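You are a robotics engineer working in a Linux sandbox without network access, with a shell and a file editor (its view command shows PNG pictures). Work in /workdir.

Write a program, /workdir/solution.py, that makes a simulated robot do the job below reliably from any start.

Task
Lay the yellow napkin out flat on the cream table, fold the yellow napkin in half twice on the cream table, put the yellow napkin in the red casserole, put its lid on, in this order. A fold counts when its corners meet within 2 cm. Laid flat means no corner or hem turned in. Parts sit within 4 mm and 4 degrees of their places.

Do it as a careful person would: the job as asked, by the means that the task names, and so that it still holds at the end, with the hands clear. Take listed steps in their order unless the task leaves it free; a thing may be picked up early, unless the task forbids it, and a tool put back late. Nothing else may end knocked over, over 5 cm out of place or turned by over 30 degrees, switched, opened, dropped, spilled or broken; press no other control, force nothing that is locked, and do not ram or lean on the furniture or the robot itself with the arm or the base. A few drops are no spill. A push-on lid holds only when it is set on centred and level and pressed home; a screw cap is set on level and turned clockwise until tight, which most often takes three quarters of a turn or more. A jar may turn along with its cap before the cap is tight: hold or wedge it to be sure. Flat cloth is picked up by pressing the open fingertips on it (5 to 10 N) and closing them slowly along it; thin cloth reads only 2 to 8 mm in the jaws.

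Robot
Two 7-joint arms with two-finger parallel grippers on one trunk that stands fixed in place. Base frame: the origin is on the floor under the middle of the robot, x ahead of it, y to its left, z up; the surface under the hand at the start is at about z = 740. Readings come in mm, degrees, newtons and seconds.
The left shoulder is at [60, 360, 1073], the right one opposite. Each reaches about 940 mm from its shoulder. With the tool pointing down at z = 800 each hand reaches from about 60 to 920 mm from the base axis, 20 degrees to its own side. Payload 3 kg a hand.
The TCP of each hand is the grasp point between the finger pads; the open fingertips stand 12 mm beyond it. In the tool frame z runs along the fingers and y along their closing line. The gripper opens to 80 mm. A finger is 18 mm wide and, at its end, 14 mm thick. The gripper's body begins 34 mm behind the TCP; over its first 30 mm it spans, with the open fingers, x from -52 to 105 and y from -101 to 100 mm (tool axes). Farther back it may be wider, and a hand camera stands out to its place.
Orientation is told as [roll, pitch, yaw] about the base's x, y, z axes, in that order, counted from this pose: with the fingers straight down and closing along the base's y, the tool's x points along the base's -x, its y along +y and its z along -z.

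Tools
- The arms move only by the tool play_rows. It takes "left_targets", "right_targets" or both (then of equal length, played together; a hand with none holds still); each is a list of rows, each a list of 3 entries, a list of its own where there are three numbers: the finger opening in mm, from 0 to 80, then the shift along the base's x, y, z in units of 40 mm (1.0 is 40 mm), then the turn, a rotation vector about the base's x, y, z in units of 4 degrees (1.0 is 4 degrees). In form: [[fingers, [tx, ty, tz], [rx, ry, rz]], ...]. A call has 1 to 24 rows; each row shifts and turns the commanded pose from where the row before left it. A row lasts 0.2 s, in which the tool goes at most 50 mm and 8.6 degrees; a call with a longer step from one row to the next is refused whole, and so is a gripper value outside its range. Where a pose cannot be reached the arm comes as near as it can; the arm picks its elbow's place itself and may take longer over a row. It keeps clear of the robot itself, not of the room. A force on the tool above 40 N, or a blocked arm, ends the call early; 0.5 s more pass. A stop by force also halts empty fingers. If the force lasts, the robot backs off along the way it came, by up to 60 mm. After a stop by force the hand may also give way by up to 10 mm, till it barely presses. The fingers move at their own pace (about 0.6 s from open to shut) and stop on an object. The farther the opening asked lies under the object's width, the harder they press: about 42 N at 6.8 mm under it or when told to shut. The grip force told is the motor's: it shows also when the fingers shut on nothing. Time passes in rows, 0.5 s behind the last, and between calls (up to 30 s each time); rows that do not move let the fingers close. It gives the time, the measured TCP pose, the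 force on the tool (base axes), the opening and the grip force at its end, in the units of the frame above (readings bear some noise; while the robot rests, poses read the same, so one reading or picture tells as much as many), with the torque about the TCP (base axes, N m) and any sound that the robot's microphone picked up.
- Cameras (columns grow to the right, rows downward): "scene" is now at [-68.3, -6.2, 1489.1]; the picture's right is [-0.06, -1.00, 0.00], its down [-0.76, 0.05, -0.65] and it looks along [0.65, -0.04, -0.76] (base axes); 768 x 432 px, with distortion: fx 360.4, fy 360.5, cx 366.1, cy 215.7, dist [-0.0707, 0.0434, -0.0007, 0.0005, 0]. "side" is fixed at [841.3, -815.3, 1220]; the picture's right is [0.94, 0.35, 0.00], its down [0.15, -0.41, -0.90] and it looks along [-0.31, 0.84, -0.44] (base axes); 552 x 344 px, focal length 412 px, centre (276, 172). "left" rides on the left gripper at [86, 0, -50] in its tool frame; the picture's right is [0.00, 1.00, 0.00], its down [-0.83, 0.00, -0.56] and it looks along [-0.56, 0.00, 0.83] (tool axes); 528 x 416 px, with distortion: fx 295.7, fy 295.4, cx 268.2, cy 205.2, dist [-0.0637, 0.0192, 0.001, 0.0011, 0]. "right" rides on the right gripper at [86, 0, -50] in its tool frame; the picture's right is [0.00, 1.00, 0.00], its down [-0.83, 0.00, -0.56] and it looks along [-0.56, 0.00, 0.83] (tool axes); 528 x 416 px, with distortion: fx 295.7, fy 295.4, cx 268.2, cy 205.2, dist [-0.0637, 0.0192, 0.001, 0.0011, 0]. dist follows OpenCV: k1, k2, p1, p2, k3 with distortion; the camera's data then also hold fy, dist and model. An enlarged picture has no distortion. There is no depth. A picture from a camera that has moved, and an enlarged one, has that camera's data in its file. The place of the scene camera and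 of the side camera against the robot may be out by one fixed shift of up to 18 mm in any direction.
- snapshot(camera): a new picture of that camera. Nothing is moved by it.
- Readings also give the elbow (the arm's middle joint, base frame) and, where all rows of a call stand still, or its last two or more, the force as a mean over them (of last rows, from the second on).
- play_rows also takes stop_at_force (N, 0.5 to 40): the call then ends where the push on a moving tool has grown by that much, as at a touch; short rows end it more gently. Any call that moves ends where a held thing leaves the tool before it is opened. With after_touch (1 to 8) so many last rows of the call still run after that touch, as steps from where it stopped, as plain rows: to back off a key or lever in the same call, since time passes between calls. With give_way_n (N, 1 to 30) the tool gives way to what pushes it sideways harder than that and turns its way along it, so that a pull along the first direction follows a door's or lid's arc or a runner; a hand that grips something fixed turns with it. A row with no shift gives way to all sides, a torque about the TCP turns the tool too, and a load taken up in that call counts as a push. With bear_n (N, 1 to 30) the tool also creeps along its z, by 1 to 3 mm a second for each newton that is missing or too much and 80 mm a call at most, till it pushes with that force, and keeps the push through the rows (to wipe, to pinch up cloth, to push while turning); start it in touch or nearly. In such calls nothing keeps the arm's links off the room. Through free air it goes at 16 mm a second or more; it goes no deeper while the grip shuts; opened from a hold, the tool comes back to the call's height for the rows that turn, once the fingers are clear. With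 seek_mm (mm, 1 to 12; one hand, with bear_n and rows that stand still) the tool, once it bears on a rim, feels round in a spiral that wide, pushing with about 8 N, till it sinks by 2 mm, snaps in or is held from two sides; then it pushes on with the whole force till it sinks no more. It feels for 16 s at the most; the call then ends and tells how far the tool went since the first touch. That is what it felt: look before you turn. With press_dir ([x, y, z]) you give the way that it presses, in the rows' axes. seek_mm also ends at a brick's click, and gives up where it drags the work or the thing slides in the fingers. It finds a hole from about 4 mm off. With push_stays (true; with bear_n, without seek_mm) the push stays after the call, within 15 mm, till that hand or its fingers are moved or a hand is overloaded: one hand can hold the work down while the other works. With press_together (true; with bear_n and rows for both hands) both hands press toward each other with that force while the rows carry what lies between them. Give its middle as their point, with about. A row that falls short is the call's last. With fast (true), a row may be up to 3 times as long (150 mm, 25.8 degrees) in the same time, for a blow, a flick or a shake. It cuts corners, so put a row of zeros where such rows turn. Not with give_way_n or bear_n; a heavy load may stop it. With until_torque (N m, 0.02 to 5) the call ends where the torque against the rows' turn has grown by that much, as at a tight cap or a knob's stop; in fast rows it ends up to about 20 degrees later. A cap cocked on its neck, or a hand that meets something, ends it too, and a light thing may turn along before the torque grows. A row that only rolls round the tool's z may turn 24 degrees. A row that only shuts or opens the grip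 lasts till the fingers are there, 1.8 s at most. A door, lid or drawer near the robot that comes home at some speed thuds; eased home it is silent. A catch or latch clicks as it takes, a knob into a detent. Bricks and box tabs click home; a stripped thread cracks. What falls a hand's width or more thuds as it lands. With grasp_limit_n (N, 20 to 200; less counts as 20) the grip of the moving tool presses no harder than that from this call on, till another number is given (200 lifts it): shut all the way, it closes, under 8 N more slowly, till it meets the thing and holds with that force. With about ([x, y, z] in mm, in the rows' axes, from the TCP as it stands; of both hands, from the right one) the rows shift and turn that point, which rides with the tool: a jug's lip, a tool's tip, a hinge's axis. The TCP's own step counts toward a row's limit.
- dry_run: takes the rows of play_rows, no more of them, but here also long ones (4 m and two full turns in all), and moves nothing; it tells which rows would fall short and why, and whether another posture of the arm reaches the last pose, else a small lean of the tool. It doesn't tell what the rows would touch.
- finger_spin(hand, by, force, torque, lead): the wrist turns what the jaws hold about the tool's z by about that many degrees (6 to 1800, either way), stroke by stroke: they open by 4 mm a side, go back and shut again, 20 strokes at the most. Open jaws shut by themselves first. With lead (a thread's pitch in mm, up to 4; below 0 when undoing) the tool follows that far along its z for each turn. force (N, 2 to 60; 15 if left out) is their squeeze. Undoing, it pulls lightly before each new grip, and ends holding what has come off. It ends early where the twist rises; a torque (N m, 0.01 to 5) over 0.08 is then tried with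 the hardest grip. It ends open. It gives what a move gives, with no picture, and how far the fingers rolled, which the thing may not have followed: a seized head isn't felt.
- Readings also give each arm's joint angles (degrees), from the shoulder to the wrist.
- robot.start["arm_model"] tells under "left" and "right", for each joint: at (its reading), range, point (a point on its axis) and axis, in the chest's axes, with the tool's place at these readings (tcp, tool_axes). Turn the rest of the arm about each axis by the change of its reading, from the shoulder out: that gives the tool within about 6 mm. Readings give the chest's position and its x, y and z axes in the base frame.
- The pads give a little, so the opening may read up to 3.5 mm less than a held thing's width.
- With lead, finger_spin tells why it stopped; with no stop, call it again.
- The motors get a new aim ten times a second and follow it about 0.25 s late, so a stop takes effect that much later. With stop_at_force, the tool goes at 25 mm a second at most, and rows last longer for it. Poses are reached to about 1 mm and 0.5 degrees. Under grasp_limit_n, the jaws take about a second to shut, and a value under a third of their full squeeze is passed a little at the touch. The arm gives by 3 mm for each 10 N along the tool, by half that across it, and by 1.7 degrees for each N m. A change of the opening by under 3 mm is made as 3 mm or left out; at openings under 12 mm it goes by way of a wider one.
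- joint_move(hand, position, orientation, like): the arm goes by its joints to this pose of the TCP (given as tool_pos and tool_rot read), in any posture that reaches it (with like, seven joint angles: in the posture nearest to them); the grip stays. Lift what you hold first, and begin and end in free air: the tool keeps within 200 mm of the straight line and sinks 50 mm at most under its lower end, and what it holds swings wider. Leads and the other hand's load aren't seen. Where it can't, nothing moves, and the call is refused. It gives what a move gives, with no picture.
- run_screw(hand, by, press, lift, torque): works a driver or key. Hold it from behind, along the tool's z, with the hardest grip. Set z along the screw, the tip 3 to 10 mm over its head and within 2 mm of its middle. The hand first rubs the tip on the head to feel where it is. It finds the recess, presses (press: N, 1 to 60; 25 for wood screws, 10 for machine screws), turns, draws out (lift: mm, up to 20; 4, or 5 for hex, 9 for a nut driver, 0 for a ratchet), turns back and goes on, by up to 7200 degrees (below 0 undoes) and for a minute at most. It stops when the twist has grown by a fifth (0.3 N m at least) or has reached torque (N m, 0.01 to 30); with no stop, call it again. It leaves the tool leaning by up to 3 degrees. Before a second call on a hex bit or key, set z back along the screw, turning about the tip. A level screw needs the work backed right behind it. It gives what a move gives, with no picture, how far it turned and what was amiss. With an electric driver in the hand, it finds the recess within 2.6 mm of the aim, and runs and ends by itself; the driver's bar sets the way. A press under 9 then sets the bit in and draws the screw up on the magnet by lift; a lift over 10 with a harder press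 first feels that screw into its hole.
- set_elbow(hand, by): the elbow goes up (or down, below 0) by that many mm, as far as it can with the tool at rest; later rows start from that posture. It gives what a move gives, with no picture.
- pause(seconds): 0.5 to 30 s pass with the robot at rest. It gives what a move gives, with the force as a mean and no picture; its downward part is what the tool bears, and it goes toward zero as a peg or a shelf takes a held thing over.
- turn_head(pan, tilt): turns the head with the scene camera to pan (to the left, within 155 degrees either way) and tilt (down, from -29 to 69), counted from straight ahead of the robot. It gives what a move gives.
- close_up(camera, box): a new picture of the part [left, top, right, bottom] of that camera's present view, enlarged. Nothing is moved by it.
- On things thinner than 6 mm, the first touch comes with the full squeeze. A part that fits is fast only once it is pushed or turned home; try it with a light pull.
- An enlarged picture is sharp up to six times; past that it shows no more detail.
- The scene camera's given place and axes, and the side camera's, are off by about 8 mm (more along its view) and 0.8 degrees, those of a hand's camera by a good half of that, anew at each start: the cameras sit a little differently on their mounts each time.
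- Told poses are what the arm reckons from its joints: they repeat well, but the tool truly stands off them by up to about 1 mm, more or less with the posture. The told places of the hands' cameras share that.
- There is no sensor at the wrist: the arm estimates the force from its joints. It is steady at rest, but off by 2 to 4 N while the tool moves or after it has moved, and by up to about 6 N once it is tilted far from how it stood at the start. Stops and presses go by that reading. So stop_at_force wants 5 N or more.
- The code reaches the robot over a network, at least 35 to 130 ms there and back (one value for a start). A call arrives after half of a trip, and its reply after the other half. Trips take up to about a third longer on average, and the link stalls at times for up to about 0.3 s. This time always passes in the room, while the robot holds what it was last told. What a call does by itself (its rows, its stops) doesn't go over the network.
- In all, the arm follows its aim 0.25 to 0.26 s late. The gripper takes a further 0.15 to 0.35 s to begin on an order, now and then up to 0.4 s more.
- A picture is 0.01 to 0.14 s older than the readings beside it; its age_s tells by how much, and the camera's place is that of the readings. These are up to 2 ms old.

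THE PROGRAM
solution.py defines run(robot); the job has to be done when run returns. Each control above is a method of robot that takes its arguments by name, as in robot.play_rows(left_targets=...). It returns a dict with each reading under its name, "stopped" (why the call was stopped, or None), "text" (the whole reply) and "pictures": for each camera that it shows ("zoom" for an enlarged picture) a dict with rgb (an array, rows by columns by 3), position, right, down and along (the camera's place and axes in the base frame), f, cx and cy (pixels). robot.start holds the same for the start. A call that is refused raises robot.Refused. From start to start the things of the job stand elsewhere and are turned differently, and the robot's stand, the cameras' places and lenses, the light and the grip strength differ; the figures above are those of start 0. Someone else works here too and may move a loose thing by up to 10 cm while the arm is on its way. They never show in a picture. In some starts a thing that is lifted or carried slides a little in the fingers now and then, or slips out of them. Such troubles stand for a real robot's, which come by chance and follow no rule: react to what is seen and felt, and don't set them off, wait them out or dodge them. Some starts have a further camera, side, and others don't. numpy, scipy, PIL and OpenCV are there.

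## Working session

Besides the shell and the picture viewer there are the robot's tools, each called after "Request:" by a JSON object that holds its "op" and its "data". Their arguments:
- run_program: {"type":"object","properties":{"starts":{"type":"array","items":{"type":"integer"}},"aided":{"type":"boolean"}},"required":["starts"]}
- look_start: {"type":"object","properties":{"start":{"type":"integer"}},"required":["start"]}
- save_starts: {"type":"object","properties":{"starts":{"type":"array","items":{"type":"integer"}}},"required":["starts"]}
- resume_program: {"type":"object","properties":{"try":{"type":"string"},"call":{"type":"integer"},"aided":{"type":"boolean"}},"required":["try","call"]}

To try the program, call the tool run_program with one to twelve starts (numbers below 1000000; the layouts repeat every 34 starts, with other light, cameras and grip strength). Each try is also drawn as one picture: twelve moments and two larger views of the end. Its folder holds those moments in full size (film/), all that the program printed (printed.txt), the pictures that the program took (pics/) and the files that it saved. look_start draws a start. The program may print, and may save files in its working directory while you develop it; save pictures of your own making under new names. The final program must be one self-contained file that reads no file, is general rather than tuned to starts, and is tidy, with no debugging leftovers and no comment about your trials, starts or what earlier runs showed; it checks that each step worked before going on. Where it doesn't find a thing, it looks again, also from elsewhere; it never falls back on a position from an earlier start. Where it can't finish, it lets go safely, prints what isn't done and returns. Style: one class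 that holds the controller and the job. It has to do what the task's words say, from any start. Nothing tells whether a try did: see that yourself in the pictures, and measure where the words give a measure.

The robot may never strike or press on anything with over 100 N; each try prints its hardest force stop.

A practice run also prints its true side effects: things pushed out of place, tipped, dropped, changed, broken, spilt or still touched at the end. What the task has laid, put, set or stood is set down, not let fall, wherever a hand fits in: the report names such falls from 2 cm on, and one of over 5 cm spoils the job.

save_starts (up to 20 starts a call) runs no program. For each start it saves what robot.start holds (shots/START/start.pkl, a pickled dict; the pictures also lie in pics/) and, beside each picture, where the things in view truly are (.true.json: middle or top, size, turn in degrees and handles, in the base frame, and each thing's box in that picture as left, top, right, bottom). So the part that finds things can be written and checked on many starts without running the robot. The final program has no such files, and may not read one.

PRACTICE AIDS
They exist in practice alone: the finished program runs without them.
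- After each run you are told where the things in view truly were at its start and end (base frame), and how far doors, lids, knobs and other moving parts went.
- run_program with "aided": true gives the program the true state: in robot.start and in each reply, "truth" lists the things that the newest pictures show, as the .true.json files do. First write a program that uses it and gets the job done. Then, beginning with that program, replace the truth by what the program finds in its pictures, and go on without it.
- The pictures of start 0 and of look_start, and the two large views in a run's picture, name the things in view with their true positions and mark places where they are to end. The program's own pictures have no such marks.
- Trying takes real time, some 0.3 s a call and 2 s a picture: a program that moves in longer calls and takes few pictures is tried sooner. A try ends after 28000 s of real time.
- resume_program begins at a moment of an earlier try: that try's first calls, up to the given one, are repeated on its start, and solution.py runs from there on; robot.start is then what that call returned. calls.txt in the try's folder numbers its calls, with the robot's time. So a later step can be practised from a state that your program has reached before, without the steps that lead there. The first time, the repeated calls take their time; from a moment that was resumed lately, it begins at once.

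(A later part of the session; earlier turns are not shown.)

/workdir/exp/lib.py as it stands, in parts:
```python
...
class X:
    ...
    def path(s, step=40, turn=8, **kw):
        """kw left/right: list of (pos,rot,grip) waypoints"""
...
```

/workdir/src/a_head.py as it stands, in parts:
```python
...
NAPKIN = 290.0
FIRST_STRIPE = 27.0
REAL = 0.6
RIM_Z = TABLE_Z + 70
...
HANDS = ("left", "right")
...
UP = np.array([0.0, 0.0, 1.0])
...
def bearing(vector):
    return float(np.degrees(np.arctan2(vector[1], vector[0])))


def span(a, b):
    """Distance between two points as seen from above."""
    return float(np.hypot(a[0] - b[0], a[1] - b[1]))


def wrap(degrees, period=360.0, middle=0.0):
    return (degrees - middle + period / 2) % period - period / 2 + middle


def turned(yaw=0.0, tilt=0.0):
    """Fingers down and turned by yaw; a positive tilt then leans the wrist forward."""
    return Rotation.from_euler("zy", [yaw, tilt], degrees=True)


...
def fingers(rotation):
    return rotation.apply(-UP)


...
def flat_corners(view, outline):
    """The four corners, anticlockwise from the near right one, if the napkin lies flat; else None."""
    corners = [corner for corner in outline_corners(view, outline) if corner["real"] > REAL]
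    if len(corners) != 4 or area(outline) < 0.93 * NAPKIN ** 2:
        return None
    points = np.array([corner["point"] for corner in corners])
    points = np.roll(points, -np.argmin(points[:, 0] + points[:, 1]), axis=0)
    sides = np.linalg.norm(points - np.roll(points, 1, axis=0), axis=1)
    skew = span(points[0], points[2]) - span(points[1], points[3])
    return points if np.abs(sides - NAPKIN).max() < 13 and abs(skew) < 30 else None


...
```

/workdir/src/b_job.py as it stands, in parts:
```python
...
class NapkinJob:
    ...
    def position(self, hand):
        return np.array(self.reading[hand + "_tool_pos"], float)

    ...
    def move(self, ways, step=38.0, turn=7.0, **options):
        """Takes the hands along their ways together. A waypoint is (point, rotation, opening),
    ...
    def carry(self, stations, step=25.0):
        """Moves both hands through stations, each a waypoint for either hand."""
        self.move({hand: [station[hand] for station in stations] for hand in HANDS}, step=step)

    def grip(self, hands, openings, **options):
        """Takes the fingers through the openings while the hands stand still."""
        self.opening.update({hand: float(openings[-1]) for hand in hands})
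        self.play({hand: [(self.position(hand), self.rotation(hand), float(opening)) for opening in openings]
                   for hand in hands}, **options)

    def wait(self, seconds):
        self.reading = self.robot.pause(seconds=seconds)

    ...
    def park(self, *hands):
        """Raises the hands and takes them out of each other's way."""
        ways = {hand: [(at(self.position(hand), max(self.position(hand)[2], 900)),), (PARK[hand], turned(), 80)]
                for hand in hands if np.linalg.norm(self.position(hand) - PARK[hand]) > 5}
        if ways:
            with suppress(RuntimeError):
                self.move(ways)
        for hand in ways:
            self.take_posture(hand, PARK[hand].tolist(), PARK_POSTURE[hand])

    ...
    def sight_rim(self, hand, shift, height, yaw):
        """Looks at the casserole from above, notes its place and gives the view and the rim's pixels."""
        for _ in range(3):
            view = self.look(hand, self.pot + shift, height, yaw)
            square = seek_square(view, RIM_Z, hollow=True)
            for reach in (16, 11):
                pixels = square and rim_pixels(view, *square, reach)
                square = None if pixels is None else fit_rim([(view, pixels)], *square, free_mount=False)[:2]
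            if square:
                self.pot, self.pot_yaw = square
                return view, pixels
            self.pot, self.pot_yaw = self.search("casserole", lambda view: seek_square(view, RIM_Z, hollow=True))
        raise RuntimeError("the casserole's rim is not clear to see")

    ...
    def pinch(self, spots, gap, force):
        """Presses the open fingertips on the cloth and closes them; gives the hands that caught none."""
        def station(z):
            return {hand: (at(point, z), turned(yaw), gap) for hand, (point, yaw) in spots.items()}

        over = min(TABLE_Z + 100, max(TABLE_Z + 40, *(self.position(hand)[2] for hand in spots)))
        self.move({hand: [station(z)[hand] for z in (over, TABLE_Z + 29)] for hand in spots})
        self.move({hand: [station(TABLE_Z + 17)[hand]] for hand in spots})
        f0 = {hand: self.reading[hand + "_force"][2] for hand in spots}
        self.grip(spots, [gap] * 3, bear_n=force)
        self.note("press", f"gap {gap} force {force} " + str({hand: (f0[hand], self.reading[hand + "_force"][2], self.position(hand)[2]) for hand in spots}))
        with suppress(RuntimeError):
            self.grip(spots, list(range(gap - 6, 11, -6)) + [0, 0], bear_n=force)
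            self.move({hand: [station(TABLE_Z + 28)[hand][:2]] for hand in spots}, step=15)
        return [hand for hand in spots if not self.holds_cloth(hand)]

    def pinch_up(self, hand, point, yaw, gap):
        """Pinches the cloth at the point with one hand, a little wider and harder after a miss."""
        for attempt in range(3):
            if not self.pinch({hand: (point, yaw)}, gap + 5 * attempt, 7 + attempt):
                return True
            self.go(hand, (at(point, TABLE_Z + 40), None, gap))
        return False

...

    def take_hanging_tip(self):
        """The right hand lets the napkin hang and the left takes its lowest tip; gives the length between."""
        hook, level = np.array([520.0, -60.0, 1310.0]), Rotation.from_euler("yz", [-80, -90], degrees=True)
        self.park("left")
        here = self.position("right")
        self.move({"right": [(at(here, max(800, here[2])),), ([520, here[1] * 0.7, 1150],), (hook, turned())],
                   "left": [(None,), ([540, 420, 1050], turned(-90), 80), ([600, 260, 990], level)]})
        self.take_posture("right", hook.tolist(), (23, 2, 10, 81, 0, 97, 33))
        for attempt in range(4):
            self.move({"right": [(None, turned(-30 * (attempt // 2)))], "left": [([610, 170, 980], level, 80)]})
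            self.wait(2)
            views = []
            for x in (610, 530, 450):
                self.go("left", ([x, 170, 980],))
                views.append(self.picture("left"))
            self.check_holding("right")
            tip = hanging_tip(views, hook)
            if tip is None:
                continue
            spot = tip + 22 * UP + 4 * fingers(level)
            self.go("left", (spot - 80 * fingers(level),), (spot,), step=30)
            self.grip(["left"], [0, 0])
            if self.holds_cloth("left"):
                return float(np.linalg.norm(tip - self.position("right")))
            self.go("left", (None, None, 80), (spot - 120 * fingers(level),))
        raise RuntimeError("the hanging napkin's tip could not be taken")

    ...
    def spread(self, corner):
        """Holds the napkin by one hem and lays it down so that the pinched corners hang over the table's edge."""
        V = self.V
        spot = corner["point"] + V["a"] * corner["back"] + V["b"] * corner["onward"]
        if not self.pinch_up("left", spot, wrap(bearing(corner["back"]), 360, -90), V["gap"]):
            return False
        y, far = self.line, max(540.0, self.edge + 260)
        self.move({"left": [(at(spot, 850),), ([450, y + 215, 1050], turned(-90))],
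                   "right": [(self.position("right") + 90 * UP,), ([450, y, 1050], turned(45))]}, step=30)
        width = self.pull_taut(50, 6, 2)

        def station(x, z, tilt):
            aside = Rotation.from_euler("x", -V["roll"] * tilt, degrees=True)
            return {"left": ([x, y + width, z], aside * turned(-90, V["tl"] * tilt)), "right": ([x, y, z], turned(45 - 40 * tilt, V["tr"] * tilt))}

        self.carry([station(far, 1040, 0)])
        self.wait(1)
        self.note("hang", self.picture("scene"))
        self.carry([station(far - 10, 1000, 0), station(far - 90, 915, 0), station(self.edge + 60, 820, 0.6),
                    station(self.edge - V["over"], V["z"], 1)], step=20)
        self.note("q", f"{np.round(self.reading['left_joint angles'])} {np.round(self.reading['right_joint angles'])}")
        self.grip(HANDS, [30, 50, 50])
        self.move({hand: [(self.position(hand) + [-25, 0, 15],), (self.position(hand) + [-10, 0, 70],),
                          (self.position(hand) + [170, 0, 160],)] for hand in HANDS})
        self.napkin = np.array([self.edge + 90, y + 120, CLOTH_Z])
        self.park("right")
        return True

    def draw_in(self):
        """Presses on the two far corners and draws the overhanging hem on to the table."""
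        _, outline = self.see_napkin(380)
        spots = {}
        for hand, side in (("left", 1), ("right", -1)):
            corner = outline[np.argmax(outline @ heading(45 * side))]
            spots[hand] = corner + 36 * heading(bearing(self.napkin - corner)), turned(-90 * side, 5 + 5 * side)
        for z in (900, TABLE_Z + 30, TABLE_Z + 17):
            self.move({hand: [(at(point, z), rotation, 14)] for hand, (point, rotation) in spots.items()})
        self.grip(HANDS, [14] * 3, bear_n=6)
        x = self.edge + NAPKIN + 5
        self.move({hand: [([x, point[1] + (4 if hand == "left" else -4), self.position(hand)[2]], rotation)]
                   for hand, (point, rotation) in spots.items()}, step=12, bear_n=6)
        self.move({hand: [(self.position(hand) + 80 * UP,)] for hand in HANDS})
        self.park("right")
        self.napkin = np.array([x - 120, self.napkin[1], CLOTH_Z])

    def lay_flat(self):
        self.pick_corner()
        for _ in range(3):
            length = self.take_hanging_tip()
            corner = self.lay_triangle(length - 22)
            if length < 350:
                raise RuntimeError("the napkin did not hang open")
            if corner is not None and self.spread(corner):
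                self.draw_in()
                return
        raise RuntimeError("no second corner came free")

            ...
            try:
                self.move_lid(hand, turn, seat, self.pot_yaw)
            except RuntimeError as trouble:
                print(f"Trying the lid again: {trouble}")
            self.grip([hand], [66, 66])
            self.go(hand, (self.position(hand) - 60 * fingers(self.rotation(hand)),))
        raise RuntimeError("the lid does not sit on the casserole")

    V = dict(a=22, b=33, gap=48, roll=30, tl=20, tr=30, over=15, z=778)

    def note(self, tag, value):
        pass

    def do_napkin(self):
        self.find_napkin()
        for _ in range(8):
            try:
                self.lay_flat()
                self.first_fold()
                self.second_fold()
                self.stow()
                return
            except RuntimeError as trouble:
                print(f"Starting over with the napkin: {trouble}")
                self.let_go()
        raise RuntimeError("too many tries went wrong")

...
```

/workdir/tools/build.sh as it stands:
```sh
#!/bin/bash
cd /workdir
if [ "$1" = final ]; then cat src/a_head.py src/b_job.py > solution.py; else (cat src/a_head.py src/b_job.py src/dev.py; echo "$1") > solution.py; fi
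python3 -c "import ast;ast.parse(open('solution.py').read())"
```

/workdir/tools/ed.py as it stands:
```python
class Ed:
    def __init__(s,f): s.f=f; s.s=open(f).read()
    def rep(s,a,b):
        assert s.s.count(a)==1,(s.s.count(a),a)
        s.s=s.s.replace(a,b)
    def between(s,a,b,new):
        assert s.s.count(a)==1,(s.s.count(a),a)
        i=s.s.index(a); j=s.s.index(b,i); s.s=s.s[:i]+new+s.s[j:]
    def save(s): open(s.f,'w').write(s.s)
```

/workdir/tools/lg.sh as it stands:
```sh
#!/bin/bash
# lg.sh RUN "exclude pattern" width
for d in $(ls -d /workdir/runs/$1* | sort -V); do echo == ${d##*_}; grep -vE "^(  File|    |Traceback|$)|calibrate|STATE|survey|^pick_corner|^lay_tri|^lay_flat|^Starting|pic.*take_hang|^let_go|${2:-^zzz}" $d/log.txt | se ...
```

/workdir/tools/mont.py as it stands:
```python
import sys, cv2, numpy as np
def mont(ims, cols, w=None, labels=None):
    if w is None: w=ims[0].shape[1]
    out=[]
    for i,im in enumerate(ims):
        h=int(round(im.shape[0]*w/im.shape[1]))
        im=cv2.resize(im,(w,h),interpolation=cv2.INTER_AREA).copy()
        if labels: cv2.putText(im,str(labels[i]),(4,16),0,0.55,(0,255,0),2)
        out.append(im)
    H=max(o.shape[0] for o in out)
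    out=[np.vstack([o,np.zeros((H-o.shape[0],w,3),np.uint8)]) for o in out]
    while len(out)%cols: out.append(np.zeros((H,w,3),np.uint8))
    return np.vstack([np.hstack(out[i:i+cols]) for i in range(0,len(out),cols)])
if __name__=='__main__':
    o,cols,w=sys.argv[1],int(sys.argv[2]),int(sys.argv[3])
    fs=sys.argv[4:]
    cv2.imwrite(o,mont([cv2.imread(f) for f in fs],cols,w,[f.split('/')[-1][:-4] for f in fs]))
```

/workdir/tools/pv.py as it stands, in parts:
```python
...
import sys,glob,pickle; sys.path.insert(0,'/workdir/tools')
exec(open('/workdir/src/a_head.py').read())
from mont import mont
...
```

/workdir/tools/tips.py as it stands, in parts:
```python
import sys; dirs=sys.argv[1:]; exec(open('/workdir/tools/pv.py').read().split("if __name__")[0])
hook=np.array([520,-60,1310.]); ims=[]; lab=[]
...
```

```bash
cd /workdir && tools/lg.sh 073_start110 "^zzz" 220 | tail -60; ls shots | head -50
```

```text
  pic 12 call 25 pick_corner open 0.54 top 767 pair 182 all 403 oc [[611,-233,741],[502,-316,742],[705,-179,743],[886,-194,750]]
  note press gap 36 force 9 {'right': (-0.2,10.8,(753.3))}
pinch 30 48 [] gaps 80.0 2.0
take_hanging_tip 41 68 392.2 gaps 2.3 2.0 q [35,26,-4,120,112,66,-147] [32,1,2,81,0,97,33]
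  pic 16 call 46 lay_triangle open 0.58 top 773 pair 221 all 372 oc [[453,456,741],[340,266,741],[521,468,741],[339,638,756]]
  note press gap 44 force 9 {'left': (0.2,17.9,(753.6))}
pinch 51 98 [] gaps 2.0 2.0
pull_taut 54 104 251.6 gaps 2.0 2.0
spread 64 126 True  q [-10,22,-7,129,6,29,-113] [4,-29,-20,148,-11,60,-9]
  pic 17 call 66 first_fold open 0.94 top 758 pair 290 all 412 oc [[295,282,741],[586,250,741],[548,534,741],[326,570,751]]
FAIL first_fold 66 129 RuntimeError('the napkin does not lie flat')
  pic 18 call 73 pick_corner open 0.94 top 758 pair 290 all 412 oc [[295,282,741],[586,250,741],[548,534,741],[326,570,751]]
  note press gap 36 force 9 {'right': (0.5,9.0,(753.0))}
pinch 79 154 ['right'] gaps 80.0 0.4
  note press gap 41 force 10 {'right': (0.4,10.3,(752.8))}
pinch 85 169 [] gaps 80.0 2.3
take_hanging_tip 96 187 352.8 gaps 1.6 2.3 q [53,23,-24,120,114,70,-141] [50,2,-17,81,1,97,33]
  pic 22 call 101 lay_triangle open 0.51 top 763 pair 235 all 344 oc [[338,273,750],[504,442,742],[348,617,748],[514,374,741]]
take_hanging_tip 113 221 354.5 gaps 1.6 2.3 q [41,20,-14,124,110,69,-144] [52,2,-19,81,0,97,33]
  pic 26 call 118 lay_triangle open 0.51 top 767 pair 268 all 348 oc [[338,275,751],[518,433,747],[296,620,753],[467,414,741]]
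  note press gap 44 force 9 {'left': (0.1,11.0,(754.0))}
pinch 123 250 [] gaps 2.3 2.3
pull_taut 126 258 242.1 gaps 2.3 2.3
spread 137 281 True  q [-86,57,70,124,-69,57,-64] [3,-29,-20,147,-11,60,-9]
  pic 27 call 139 first_fold open 0.92 top 757 pair 257 all 372 oc [[565,256,741],[587,521,743],[331,542,741],[320,262,755]]
FAIL first_fold 139 285 RuntimeError('the napkin does not lie flat')
  pic 28 call 147 pick_corner open 0.92 top 757 pair 257 all 372 oc [[565,256,741],[587,521,743],[331,542,741],[320,262,755]]
  note press gap 36 force 9 {'right': (1.8,5.0,(753.2))}
pinch 154 310 [] gaps 80.0 1.6
take_hanging_tip 165 328 387.5 gaps 1.6 1.6 q [-52,87,78,139,3,3,-100] [33,2,0,81,0,98,33]
  pic 32 call 170 lay_triangle open 0.63 top 771 pair 227 all 382 oc [[526,461,741],[302,643,746],[433,458,741],[333,262,751]]
  note press gap 44 force 9 {'left': (-0.8,12.0,(753.8))}
pinch 175 358 [] gaps 2.0 1.6
pull_taut 178 366 253.7 gaps 2.0 1.6
spread 187 387 True  q [-87,59,71,123,-70,59,-66] [3,-29,-20,148,-11,60,-9]
  pic 33 call 189 first_fold open 1.0 top 749 pair 296 all 422 oc [[615,546,741],[320,567,746],[292,275,741],[583,251,748]]
  note press gap 56 force 6 {'right': (0.8,3.8,(753.2)),'left': (0.1,7.5,(753.6))}
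pinch 195 416 [] gaps 2.3 2.0
pull_taut 198 421 259.2 gaps 2.3 2.0
first_fold 201 434   q [-98,57,75,133,-66,72,-67] [-2,-28,-15,148,-8,60,-11]
  pic 34 call 203 second_fold open 0.52 top 755 pair 14 all 304 oc [[313,557,741],[316,545,748],[320,253,748],[316,259,741]]
  note strip [[318,247],[464,239],[462,548],[312,559]] [146. 308. 151. 312.]
  pic 35 call 211 second_fold open 0.5 top 755 pair 19 all 295 oc [[224,612,716],[223,618,734],[517,617,748],[511,613,741]]
  note turned [[235,615],[524,614],[534,760],[238,763]] [289. 146. 296. 148.]
  pic 36 call 217 second_fold open 0.48 top 755 pair 17 all 284 oc [[230,609,700],[223,615,714],[505,616,748],[500,613,741]]
  note turned [[242,615],[512,615],[520,761],[248,760]] [270. 146. 272. 145.]
take_overhang 221 473  gaps 2.3 80.0
second_fold 223 482   q [-33,37,4,101,-18,70,71] [-3,-28,-15,148,-8,60,-11]
  pic 37 call 225 stow open 0.27 top 767 pair 17 all 26 oc [[515,609,750],[523,621,741],[504,615,742],[499,611,741]]
  note square [[366,601],[526,607],[515,760],[362,759]] [161. 153. 153. 158.]
  pic 38 call 233 stow open 0.28 top 765 pair 16 all 25 oc [[222,686,743],[226,674,733],[235,689,741],[239,695,732]]
  note diamond [[329,578],[438,685],[327,795],[214,685]] [153. 156. 158. 156.]
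take_overhang 237 516  gaps 3.1 80.0
  pic 40 call 245 stow open 0.28 top 781 pair 14 all 32 oc [[480,-27,749],[468,-31,755],[465,-12,757],[464,-3,762]]
stow 245 536   q [-82,-40,103,107,45,95,6] [-3,-28,-15,148,-8,60,-11]
  note lid [723.1 109.1 757.2] [-30.7   0.2  -0.7] {'centre': [722.0,110.0,763.0],'yaw': -121.0,'tilt': 0} pot [415.8  31.5 810. ] -0.3 [415.0,30.0,775.0]
  note touch [ 0.7 -0.1  6.5]
move_lid 256 556  
  note lid [415.8  31.7 818.6] [-1.5 -0.4  0.3] {'centre': [416.0,32.0,824.0],'yaw': -91.0,'tilt': 0} pot [415.8  31.5 810. ] -0.3 [416.0,31.0,775.0]
put_lid_on 260 561  
0
1
10
11
12
13
14
15
16
17
18
19
2
20
21
22
23
24
25
26
27
28
29
3
30
31
32
33
4
5
6
7
8
9
```

```bash
cd /workdir && cat > /tmp/e1.py <<'E'
import sys; sys.path.insert(0,'/workdir/tools')
from ed import Ed
e=Ed('/workdir/src/b_job.py')
e.rep('''        x = self.edge + NAPKIN + 5
        self.move({hand: [([x, point[1] + (4 if hand == "left" else -4), self.position(hand)[2]], rotation)]
''','''        x = max(self.edge + NAPKIN + 5, 570)
        self.move({hand: [([x, point[1], self.position(hand)[2]], rotation)]
''')
e.rep('''abs(span(corner["point"], held) - 265) < 30 \\''','''205 < span(corner["point"], held) < 300 \\''')
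e.rep('if length < 350:','if length < 335:')
e.rep('def take_hanging_tip(self):','def take_hanging_tip(self, twist):')
e.rep('turned(-30 * (attempt // 2)))]','turned(-40 * ((attempt + twist) % 3)))]')
e.rep('tip + 22 * UP + 4 * fingers(level)','tip + 22 * UP + 9 * fingers(level)')
e.rep('''        for _ in range(3):
            length = self.take_hanging_tip()''','''        for twist in range(3):
            length = self.take_hanging_tip(twist)''')
e.between('        V = self.V\n','        y, far = self.line','''        spot = corner["point"] + 22 * corner["back"] + 33 * corner["onward"]
        if not self.pinch_up("left", spot, wrap(bearing(corner["back"]), 360, -90), 48):
            return False
''')
e.between('        def station(x, z, tilt):\n            aside','        self.grip(HANDS, [30, 50, 50])','''        def station(x, z, lean):
            return {"left": ([x, y + width, z], Rotation.from_euler("x", -30 * lean, degrees=True) * turned(-90, 20 * lean)),
                    "right": ([x, y, z], turned(45 - 40 * lean, 30 * lean))}

        self.carry([station(far, 1040, 0)])
        self.wait(1)
        self.carry([station(far - 10, 1000, 0), station(far - 90, 915, 0), station(self.edge + 60, 820, 0.6),
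                    station(self.edge - 15, 778, 1)], step=20)
''')
e.rep('''    V = dict(a=22, b=33, gap=48, roll=30, tl=20, tr=30, over=15, z=778)

''','')
e.rep('''        f0 = {hand: self.reading[hand + "_force"][2] for hand in spots}
''','')
e.between('        self.note("press"','        with suppress(RuntimeError):\n            self.grip(spots, list','')
e.rep('for _ in range(8):\n            try:\n                self.lay_flat()','for _ in range(3):\n            try:\n                self.lay_flat()')
e.save()
e=Ed('/workdir/src/a_head.py')
e.rep('np.abs(sides - NAPKIN).max() < 13','np.abs(sides - NAPKIN - 4).max() < 16')
e.rep('REAL = 0.6','REAL = 0.56')
e.save()
E
python3 /tmp/e1.py && tools/build.sh 'def DEV(job): job.survey(); job.do_napkin()'
```

```text
(no output)
```

Request:
{"op": "run_program", "data": {"starts": [113,114,115,116,117,118], "aided": true}}

```text
start 113: the program ran to its end; ended at 229 s after 106 calls; force stops 0; side effects: none; picture: runs/084_start113/film.png
truly, at the start (base frame, mm): yellow napkin middle [644.0, -293.0, 746.0], its own corners [[568.0, -304.0, 741.0], [480.0, -406.0, 742.0], [649.0, -229.0, 747.0], [829.0, -210.0, 752.0]], 52% lying open; cream table top [647.0, 345.0, 740.0], turned -90.0 degrees; hot box top [415.0, -20.0, 748.0], turned -90.0 degrees; red casserole lid middle [733.0, 42.0, 763.0], turned -137.0 degrees; red casserole middle [415.0, -20.0, 775.0], turned -90.0 degrees
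truly, at the end (base frame, mm): yellow napkin middle [381.0, 394.0, 743.0], its own corners [[401.0, 234.0, 743.0], [420.0, 395.0, 741.0], [323.0, 591.0, 741.0], [543.0, 397.0, 742.0]], 61% lying open; cream table top [647.0, 345.0, 740.0], turned -90.0 degrees; hot box top [415.0, -20.0, 748.0], turned -90.0 degrees; red casserole lid middle [733.0, 42.0, 763.0], turned -137.0 degrees

start 114: the program ran to its end; ended at 290 s after 125 calls; force stops 0; side effects: none; picture: runs/084_start114/film.png
truly, at the start (base frame, mm): yellow napkin middle [650.0, -231.0, 746.0], its own corners [[575.0, -235.0, 741.0], [475.0, -328.0, 742.0], [660.0, -168.0, 743.0], [842.0, -163.0, 750.0]], 52% lying open; cream table top [647.0, 395.0, 740.0], turned -90.0 degrees; hot box top [415.0, 30.0, 748.0], turned -90.0 degrees; red casserole lid middle [721.0, 108.0, 763.0], turned -87.0 degrees; red casserole middle [415.0, 30.0, 775.0], turned -90.0 degrees
truly, at the end (base frame, mm): yellow napkin middle [403.0, 113.0, 777.0], its own corners [[447.0, -28.0, 761.0], [331.0, 163.0, 741.0], [338.0, 178.0, 741.0], [457.0, -15.0, 769.0]], 25% lying open; cream table top [647.0, 395.0, 740.0], turned -90.0 degrees; hot box top [415.0, 30.0, 748.0], turned -90.0 degrees; red casserole lid middle [721.0, 108.0, 763.0], turned -87.0 degrees; red casserole middle [415.0, 30.0, 775.0], turned -90.0 degrees

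start 115: the program ran to its end; ended at 326 s after 142 calls; force stops 0; side effects: none; picture: runs/084_start115/film.png
truly, at the start (base frame, mm): yellow napkin middle [736.0, -316.0, 745.0], its own corners [[659.0, -308.0, 741.0], [557.0, -409.0, 744.0], [755.0, -251.0, 747.0], [932.0, -261.0, 750.0]], 54% lying open; cream table top [697.0, 295.0, 740.0], turned -90.0 degrees; hot box top [465.0, -70.0, 748.0], turned -90.0 degrees; red casserole lid middle [763.0, -72.0, 763.0], turned -83.0 degrees; red casserole middle [465.0, -70.0, 775.0], turned -90.0 degrees
truly, at the end (base frame, mm): yellow napkin middle [464.0, -69.0, 761.0], its own corners [[521.0, -139.0, 749.0], [523.0, -129.0, 750.0], [520.0, -129.0, 753.0], [524.0, -133.0, 749.0]], 23% lying open; cream table top [697.0, 295.0, 740.0], turned -90.0 degrees; hot box top [465.0, -70.0, 748.0], turned -90.0 degrees; red casserole lid middle [763.0, -72.0, 763.0], turned -83.0 degrees; red casserole middle [465.0, -70.0, 775.0], turned -90.0 degrees

start 116: the program ran to its end; ended at 309 s after 131 calls; force stops 0; side effects: none; picture: runs/084_start116/film.png
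truly, at the start (base frame, mm): yellow napkin middle [658.0, -376.0, 746.0], its own corners [[583.0, -369.0, 741.0], [479.0, -465.0, 742.0], [668.0, -311.0, 745.0], [856.0, -323.0, 750.0]], 54% lying open; cream table top [648.0, 245.0, 740.0], turned -90.0 degrees; hot box top [415.0, -120.0, 748.0], turned -90.0 degrees; red casserole lid middle [731.0, -25.0, 763.0], turned 42.0 degrees; red casserole middle [415.0, -120.0, 775.0], turned -90.0 degrees
truly, at the end (base frame, mm): yellow napkin middle [421.0, -116.0, 758.0], its own corners [[474.0, -194.0, 749.0], [473.0, -188.0, 750.0], [469.0, -180.0, 755.0], [479.0, -189.0, 749.0]], 23% lying open; cream table top [648.0, 245.0, 740.0], turned -90.0 degrees; hot box top [415.0, -120.0, 748.0], turned -90.0 degrees; red casserole lid middle [731.0, -25.0, 763.0], turned 42.0 degrees; red casserole middle [415.0, -120.0, 775.0], turned -90.0 degrees

start 117: the program ran to its end; ended at 301 s after 131 calls; force stops 0; side effects: none; picture: runs/084_start117/film.png
truly, at the start (base frame, mm): yellow napkin middle [643.0, -280.0, 746.0], its own corners [[569.0, -278.0, 741.0], [465.0, -371.0, 741.0], [653.0, -217.0, 743.0], [840.0, -221.0, 750.0]], 54% lying open; cream table top [647.0, 345.0, 740.0], turned -90.0 degrees; hot box top [415.0, -20.0, 748.0], turned -90.0 degrees; red casserole lid middle [795.0, 36.0, 763.0], turned -127.0 degrees; red casserole middle [415.0, -20.0, 775.0], turned -90.0 degrees
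truly, at the end (base frame, mm): yellow napkin middle [414.0, -13.0, 758.0], its own corners [[471.0, -86.0, 749.0], [472.0, -83.0, 751.0], [468.0, -77.0, 757.0], [477.0, -83.0, 749.0]], 24% lying open; cream table top [647.0, 345.0, 740.0], turned -90.0 degrees; hot box top [415.0, -20.0, 748.0], turned -90.0 degrees; red casserole lid middle [795.0, 36.0, 763.0], turned -127.0 degrees; red casserole middle [415.0, -20.0, 775.0], turned -90.0 degrees

start 118: the program ran to its end; ended at 301 s after 131 calls; force stops 0; side effects: none; picture: runs/084_start118/film.png
truly, at the start (base frame, mm): yellow napkin middle [662.0, -195.0, 746.0], its own corners [[587.0, -183.0, 741.0], [481.0, -279.0, 741.0], [665.0, -129.0, 746.0], [863.0, -152.0, 749.0]], 53% lying open; cream table top [647.0, 445.0, 740.0], turned -90.0 degrees; hot box top [415.0, 80.0, 748.0], turned -90.0 degrees; red casserole lid middle [738.0, 91.0, 763.0], turned -104.0 degrees; red casserole middle [415.0, 80.0, 775.0], turned -90.0 degrees
truly, at the end (base frame, mm): yellow napkin middle [421.0, 88.0, 758.0], its own corners [[470.0, 11.0, 750.0], [470.0, 18.0, 751.0], [469.0, 23.0, 754.0], [475.0, 13.0, 749.0]], 23% lying open; cream table top [647.0, 445.0, 740.0], turned -90.0 degrees; hot box top [415.0, 80.0, 748.0], turned -90.0 degrees; red casserole lid middle [738.0, 91.0, 763.0], turned -104.0 degrees; red casserole middle [415.0, 80.0, 775.0], turned -90.0 degrees
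```

```bash
cd /workdir; tools/lg.sh 084 "^pinch|^pull|^spread|^draw|pic.*(pick_c|lay_tri|draw_in)" 170
```

```text
== start113
take_hanging_tip 45 82 330.0 gaps 2.0 2.3 q [34,16,-3,126,109,64,-143] [-1,2,35,81,-1,97,34]
FAIL lay_flat 50 98 RuntimeError('the napkin did not hang open')
SHORT 66  far as the arm can: row 6 (row 6: joint 4 at its end (1 is at the shoulder); short by 7.0 mm and 0.0 degrees) [ 109.    7.  -72.  174.   58.    8. -111.] [-13. 
FAIL lay_down 66 147 RuntimeError('a pose was out of reach')
take_hanging_tip 95 201 308.8 gaps 2.0 2.0 q [33,16,3,122,111,58,-140] [18,1,16,82,0,97,34]
FAIL lay_flat 100 218 RuntimeError('the napkin did not hang open')
EXC Traceback (most recent call last):
RuntimeError: too many tries went wrong
== start114
take_hanging_tip 45 77 381.5 gaps 1.8 2.1 q [33,26,0,118,112,63,-146] [2,2,32,81,-1,97,34]
  pic 18 call 75 first_fold open 1.0 top 746 pair 293 all 421 oc [[290,561,741],[293,268,744],[591,277,741],[588,569,741]]
first_fold 87 194   q [-13,15,-7,139,-5,40,-106] [-17,-27,-1,148,-1,59,-17]
  pic 19 call 89 second_fold open 0.52 top 753 pair 4 all 298 oc [[316,545,742],[314,249,743],[314,253,741],[318,547,742]]
  note strip [[312,248],[463,238],[463,544],[319,545]] [151. 306. 144. 298.]
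  pic 20 call 97 second_fold open 0.52 top 753 pair 6 all 292 oc [[223,615,723],[514,610,744],[509,609,741],[223,618,720]]
  note turned [[232,616],[514,607],[526,758],[227,763]] [282. 151. 299. 147.]
take_overhang 101 226  gaps 2.4 80.1
second_fold 103 234   q [16,53,-53,101,25,72,43] [-17,-27,-1,148,-1,59,-17]
  pic 21 call 105 stow open 0.32 top 768 pair 10 all 83 oc [[592,620,741],[520,609,743],[510,609,741],[583,624,742]]
  note square [[399,602],[593,621],[572,766],[404,756]] [195. 146. 168. 154.]
  pic 22 call 113 stow open 0.33 top 769 pair 19 all 81 oc [[223,651,738],[252,717,744],[257,725,741],[230,669,740]]
  note diamond [[358,592],[442,749],[307,825],[220,650]] [178. 155. 195. 150.]
take_overhang 117 269  gaps 1.8 80.1
  pic 24 call 125 stow open 0.25 top 825 pair 18 all 234 oc [[447,-28,761],[331,163,741],[338,178,741],[457,-15,769]]
stow 125 290   q [2,16,34,111,7,77,34] [-17,-27,-1,148,-1,59,-17]
== start115
take_hanging_tip 56 93 355.9 gaps 1.9 2.6 q [32,22,-1,121,109,64,-144] [-1,1,35,82,-1,97,74]
  pic 21 call 86 first_fold open 1.0 top 747 pair 293 all 419 oc [[320,570,741],[322,277,741],[622,282,741],[617,574,741]]
first_fold 98 222   q [-12,21,-6,130,-4,44,-106] [-14,-27,-4,148,-2,59,-16]
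  pic 22 call 100 second_fold open 0.53 top 754 pair 4 all 296 oc [[370,550,741],[362,254,742],[365,254,741],[367,547,741]]
  note strip [[363,252],[513,241],[512,545],[367,552]] [150. 304. 145. 300.]
  pic 23 call 108 second_fold open 0.53 top 754 pair 3 all 294 oc [[272,616,730],[565,606,742],[566,609,741],[274,615,730]]
  note turned [[275,616],[566,608],[579,758],[277,761]] [291. 151. 302. 145.]
  pic 24 call 114 second_fold open 0.53 top 754 pair 2 all 292 oc [[272,615,724],[562,610,742],[563,612,741],[274,614,724]]
  note turned [[276,613],[563,612],[573,762],[281,759]] [287. 151. 293. 146.]
take_overhang 118 264  gaps 2.2 79.5
second_fold 120 272   q [7,54,-44,88,19,77,50] [-14,-27,-4,148,-2,59,-16]
  pic 25 call 122 stow open 0.27 top 767 pair 7 all 8 oc [[569,615,743],[563,610,742],[563,612,741],[561,613,743]]
  note square [[414,597],[567,611],[573,760],[421,761]] [154. 150. 152. 164.]
  pic 26 call 130 stow open 0.29 top 766 pair 6 all 9 oc [[265,677,736],[265,683,736],[268,680,733],[268,684,741]]
  note diamond [[367,571],[472,682],[359,798],[261,679]] [153. 162. 154. 151.]
take_overhang 134 305  gaps 3.7 79.5
  pic 28 call 142 stow open 0.23 top 795 pair 7 all 11 oc [[521,-139,749],[523,-129,750],[520,-129,753],[524,-133,749]]
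stow 142 326   q [6,39,44,84,-7,85,48] [-14,-27,-4,148,-2,59,-16]
== start116
take_hanging_tip 45 78 386.7 gaps 1.8 1.8 q [32,27,-1,118,111,64,-147] [0,2,34,81,-1,97,34]
  pic 18 call 75 first_fold open 1.0 top 746 pair 298 all 421 oc [[287,555,741],[294,257,741],[589,270,741],[587,560,741]]
first_fold 87 198   q [-12,16,-9,139,-4,40,-107] [-17,-28,-1,148,0,60,-17]
  pic 19 call 89 second_fold open 0.52 top 753 pair 5 all 296 oc [[316,547,741],[315,251,742],[316,256,741],[315,545,741]]
  note strip [[315,252],[463,240],[463,545],[315,548]] [149. 305. 148. 296.]
  pic 20 call 97 second_fold open 0.52 top 753 pair 4 all 295 oc [[222,615,729],[517,615,742],[513,615,741],[224,615,729]]
  note turned [[222,612],[516,613],[526,760],[227,763]] [294. 147. 300. 151.]
  pic 21 call 103 second_fold open 0.52 top 753 pair 5 all 293 oc [[222,616,723],[514,615,742],[509,616,741],[224,616,723]]
  note turned [[225,613],[512,614],[523,761],[229,762]] [287. 147. 294. 149.]
take_overhang 107 242  gaps 2.2 79.8
second_fold 109 250   q [118,-45,-141,99,-40,80,84] [-17,-28,-1,148,-1,59,-17]
  pic 22 call 111 stow open 0.27 top 760 pair 2 all 8 oc [[517,615,742],[516,614,742],[509,616,741],[509,615,743]]
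  note square [[362,602],[516,614],[523,763],[369,763]] [155. 149. 154. 161.]
  pic 23 call 119 stow open 0.28 top 760 pair 10 all 11 oc [[214,680,736],[214,682,736],[222,684,730],[220,685,740]]
  note diamond [[319,574],[424,689],[312,803],[212,681]] [156. 160. 158. 151.]
take_overhang 123 286  gaps 3.2 79.8
  pic 25 call 131 stow open 0.23 top 792 pair 10 all 16 oc [[474,-194,749],[473,-188,750],[469,-180,755],[479,-189,749]]
stow 131 309   q [90,53,-70,82,59,104,19] [-16,-28,-1,148,-1,59,-17]
== start117
take_hanging_tip 45 76 386.3 gaps 1.7 2.2 q [33,26,-2,119,111,65,-147] [1,2,33,82,-1,97,34]
  pic 18 call 75 first_fold open 1.0 top 746 pair 294 all 419 oc [[290,558,741],[298,264,743],[594,276,741],[587,567,741]]
first_fold 87 196   q [-14,15,-6,139,-5,40,-106] [-17,-27,-1,148,0,59,-18]
  pic 19 call 89 second_fold open 0.53 top 754 pair 3 all 295 oc [[317,546,741],[315,251,743],[316,253,741],[315,545,741]]
  note strip [[314,251],[462,240],[461,545],[314,547]] [148. 305. 147. 297.]
  pic 20 call 97 second_fold open 0.54 top 754 pair 2 all 295 oc [[227,617,739],[519,574,743],[518,575,741],[227,616,738]]
  note turned [[222,612],[520,573],[550,718],[246,761]] [300. 148. 307. 151.]
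  pic 21 call 103 second_fold open 0.52 top 754 pair 2 all 287 oc [[223,618,722],[509,611,743],[508,612,741],[223,617,720]]
  note turned [[226,613],[510,609],[523,759],[216,762]] [284. 151. 307. 149.]
take_overhang 107 238  gaps 2.5 80.1
second_fold 109 246   q [117,-44,-141,100,-39,79,85] [-17,-27,-1,148,-1,59,-17]
  pic 22 call 111 stow open 0.26 top 780 pair 4 all 5 oc [[511,612,745],[511,610,744],[508,612,741],[508,611,745]]
  note square [[361,600],[510,608],[522,759],[375,758]] [149. 151. 147. 158.]
  pic 23 call 119 stow open 0.28 top 779 pair 10 all 12 oc [[216,678,738],[214,678,737],[221,679,729],[217,681,740]]
  note diamond [[317,572],[415,683],[307,797],[209,678]] [147. 157. 154. 152.]
take_overhang 123 280  gaps 4.2 80.1
  pic 25 call 131 stow open 0.24 top 785 pair 9 all 13 oc [[471,-86,749],[472,-83,751],[468,-77,757],[477,-83,749]]
stow 131 301   q [97,48,-78,100,52,101,7] [-17,-27,-1,148,-1,59,-17]
== start118
take_hanging_tip 45 75 371.6 gaps 1.7 2.2 q [35,30,-4,110,109,64,-141] [3,2,31,81,-1,97,33]
  pic 18 call 75 first_fold open 1.0 top 746 pair 289 all 419 oc [[289,568,741],[298,280,742],[593,296,741],[585,585,741]]
first_fold 87 194   q [-10,17,-14,137,-3,41,-111] [-17,-27,-1,148,0,59,-18]
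  pic 19 call 89 second_fold open 0.53 top 753 pair 5 all 295 oc [[316,578,742],[317,286,743],[314,290,741],[314,581,742]]
  note strip [[313,281],[463,276],[459,579],[313,578]] [150. 304. 146. 297.]
  pic 20 call 97 second_fold open 0.52 top 754 pair 5 all 295 oc [[224,619,737],[514,591,743],[512,589,741],[220,617,735]]
  note turned [[222,612],[518,587],[539,737],[235,762]] [297. 152. 305. 150.]
  pic 21 call 103 second_fold open 0.51 top 754 pair 5 all 284 oc [[226,619,718],[506,614,743],[505,611,741],[224,617,714]]
  note turned [[242,615],[509,610],[520,763],[236,761]] [267. 153. 284. 147.]
take_overhang 107 237  gaps 2.3 79.9
second_fold 109 245   q [119,-43,-143,100,-38,78,84] [-17,-27,-1,148,0,59,-18]
  pic 22 call 111 stow open 0.27 top 760 pair 3 all 5 oc [[510,611,743],[508,612,742],[505,611,741],[506,610,744]]
  note square [[357,601],[511,610],[519,761],[366,761]] [154. 152. 152. 161.]
  pic 23 call 119 stow open 0.28 top 760 pair 7 all 9 oc [[216,680,738],[218,680,737],[221,682,731],[218,683,739]]
  note diamond [[319,574],[423,686],[308,798],[209,679]] [153. 160. 155. 152.]
take_overhang 123 280  gaps 3.9 79.9
  pic 25 call 131 stow open 0.23 top 787 pair 6 all 13 oc [[470,11,750],[470,18,751],[469,23,754],[475,13,749]]
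stow 131 300   q [101,45,-86,112,47,97,-2] [-17,-27,-1,148,0,59,-18]
```

```bash
cd /workdir && ls runs/084_start113 runs/084_start114 | grep pkl | tr '\n' ' '; grep -n "" runs/084_start113/log.txt | cut -c1-170 | sed -n 4,40p; python3 tools/pv.py 4 0 runs/084_start113/v1[2-7]* runs/084_start113/v2*take_h* | head
```

```text
v01_search_scene.pkl v10_survey_left.pkl v11_search_scene.pkl v12_pick_corner_right.pkl v13_take_hanging_tip_left.pkl v14_take_hanging_tip_left.pkl v15_take_hanging_tip_left.pkl v16_lay_triangle_left.pkl v17_pick_corner_left.pkl v18_pick_corner_left.pkl v19_pick_corner_left.pkl v20_take_hanging_tip_left.pkl v21_take_hanging_tip_left.pkl v22_take_hanging_tip_left.pkl v23_lay_triangle_left.pkl v01_search_scene.pkl v10_survey_left.pkl v11_search_scene.pkl v12_pick_corner_right.pkl v13_take_hanging_tip_left.pkl v14_take_hanging_tip_left.pkl v15_take_hanging_tip_left.pkl v16_lay_triangle_left.pkl v17_draw_in_left.pkl v18_first_fold_left.pkl v19_second_fold_left.pkl v20_second_fold_left.pkl v21_stow_left.pkl v22_stow_left.pkl v24_stow_left.pkl 4:survey 22 40  pot [414.6 -19.4 810. ] 0.0 true [415.0, -20.0, 748.0] edge 253.0 mount 
5:  pic 12 call 27 pick_corner open 0.52 top 766 pair 181 all 400 oc [[568, -304, 741], [480, -406, 742], [649, -229, 747], [829, -210, 752]]
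6:pinch 32 61 [] gaps 80.0 2.3 L [ 449.6  499.7 1059.8] R [ 516.9 -393.3  764.6]
7:pick_corner 32 61  
8:  pic 15 call 43 take_hanging_tip open 0.16 top 1313 pair 218 all 352 oc [[554, -51, 1073], [515, -49, 1287], [467, -87, 1064], [510, -96, 938]]
9:take_hanging_tip 45 82 330.0167982449838 gaps 2.0 2.3 L [ 514.3  -72.5 1000.6] R [ 520.3  -59.3 1310.4] q [34, 16, -3, 126, 109, 64, -143] [-1, 2, 35, 81, -1, 97, 34]
10:  pic 16 call 50 lay_triangle open 0.63 top 767 pair 207 all 342 oc [[536, 406, 741], [330, 293, 751], [423, 478, 741], [364, 633, 741]]
11:lay_triangle 50 98  
12:FAIL lay_flat 50 98 RuntimeError('the napkin did not hang open')
13:Starting over with the napkin: the napkin did not hang open
14:let_go 56 110  
15:  pic 17 call 58 pick_corner open 0.63 top 765 pair 203 all 332 oc [[536, 406, 741], [318, 305, 758], [423, 478, 741], [364, 633, 741]]
16:pinch 63 127 [] gaps 2.3 80.0 L [348.2 593.  766.6] R [ 429.7 -479.2 1059.8]
17:SHORT 66  far as the arm can: row 6 (row 6: joint 4 at its end (1 is at the shoulder); short by 7.0 mm and 0.0 degrees) [ 109.    7.  -72.  174.   58.    8. -111.] [-1
18:FAIL lay_down 66 147 RuntimeError('a pose was out of reach')
19:Starting over with the napkin: a pose was out of reach
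20:let_go 72 160  
21:  pic 18 call 74 pick_corner open 0.33 top 791 pair 202 all 226 oc [[547, 268, 750], [519, 253, 741], [541, 285, 742], [325, 308, 744]]
22:  pic 19 call 76 pick_corner open 0.33 top 791 pair 202 all 226 oc [[547, 268, 750], [519, 253, 741], [541, 285, 742], [325, 308, 744]]
23:pinch 83 180 [] gaps 80.0 2.0 L [ 449.9  500.3 1060.1] R [505.4 191.6 764.5]
24:pick_corner 83 180  
25:  pic 22 call 93 take_hanging_tip open 0.12 top 1306 pair 173 all 251 oc [[540, -91, 1253], [468, -58, 1099], [506, -122, 1006], [553, -33, 1059]]
26:take_hanging_tip 95 201 308.82128299686525 gaps 2.0 2.0 L [ 506.6 -117.  1025.4] R [ 519.3  -60.3 1310.3] q [33, 16, 3, 122, 111, 58, -140] [18, 1, 16, 82, 0, 97, 34]
27:  pic 23 call 100 lay_triangle open 0.6 top 776 pair 218 all 363 oc [[398, 235, 741], [420, 395, 741], [323, 590, 741], [543, 397, 742]]
28:lay_triangle 100 218  
29:FAIL lay_flat 100 218 RuntimeError('the napkin did not hang open')
30:Starting over with the napkin: the napkin did not hang open
31:let_go 106 229  
32:EXC Traceback (most recent call last):
33:  File "solution.py", line 1085, in run
34:    try: DEV(job)
35:         ~~~^^^^^
36:  File "solution.py", line 1097, in DEV
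37:    def DEV(job): job.survey(); job.do_napkin()
38:                                ~~~~~~~~~~~~~^^
39:  File "solution.py", line 1002, in do_napkin
40:    raise RuntimeError("too many tries went wrong")
```

View /workdir/view/m0.png

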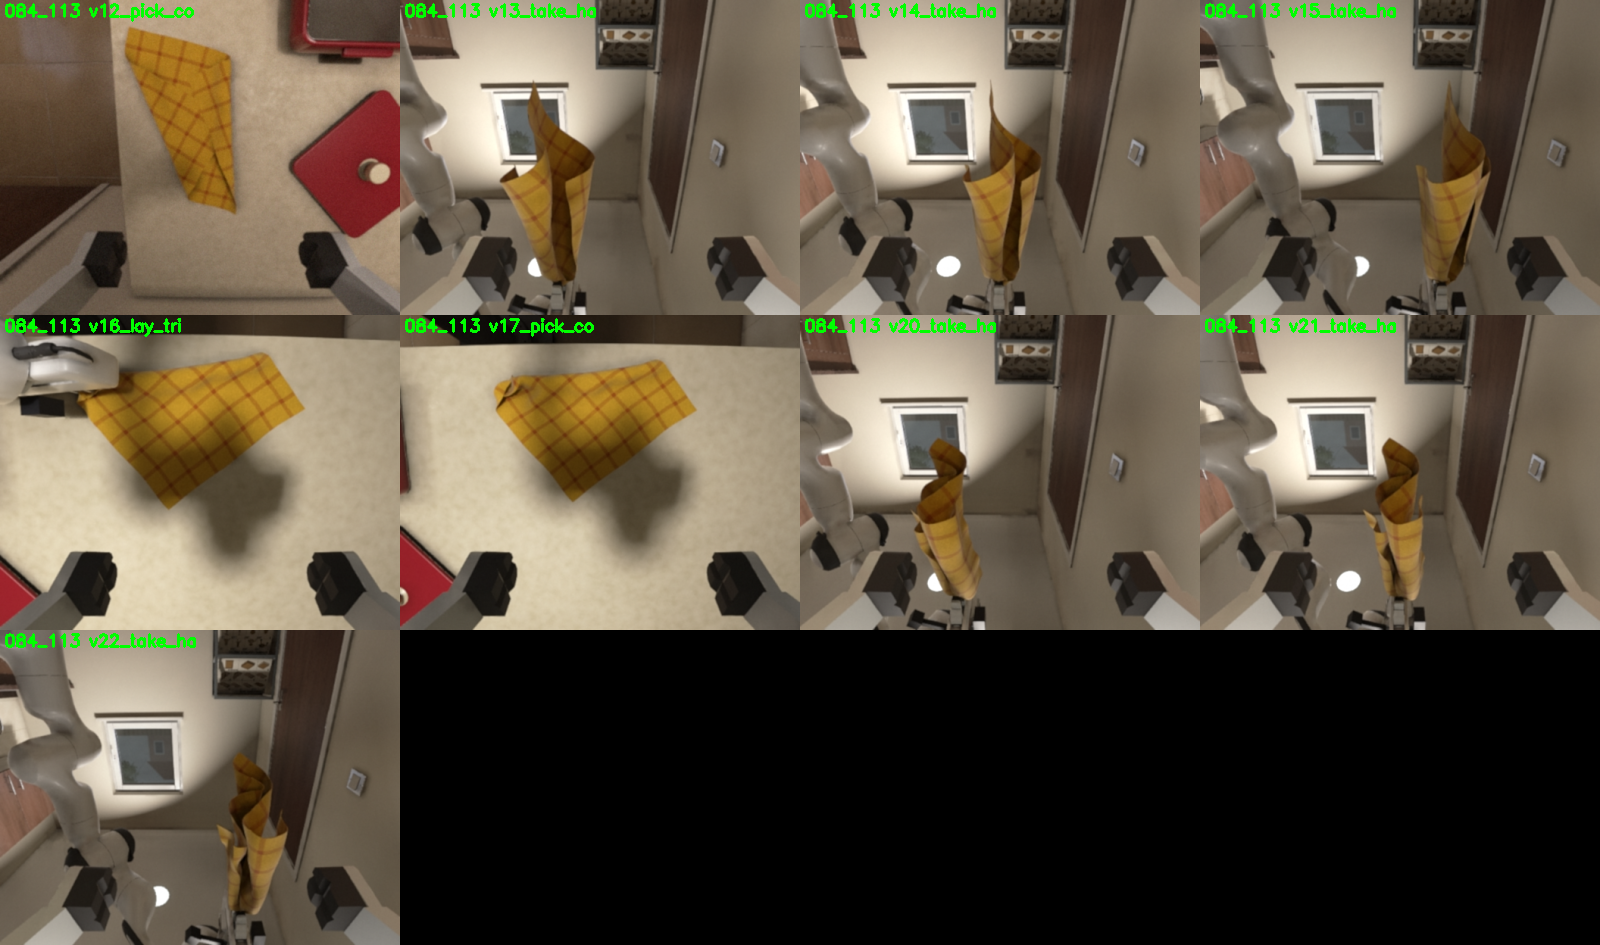

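```bash
cd /workdir && python3 tools/pv.py 4 200 runs/084_start114/v19* runs/084_start114/v2[012]* runs/084_start115/v2[2456]*  runs/084_start117/v19* runs/084_start117/v2[123]*; sed -n 98,106p runs/084_start114/calls.txt | cut -c1-260
```

```text
98 219.7 s play_rows
99 221.7 s play_rows
100 224.0 s play_rows
101 226.2 s play_rows
102 231.2 s play_rows
103 234.3 s play_rows
104 237.9 s play_rows
105 238.0 s snapshot
106 242.3 s play_rows
```

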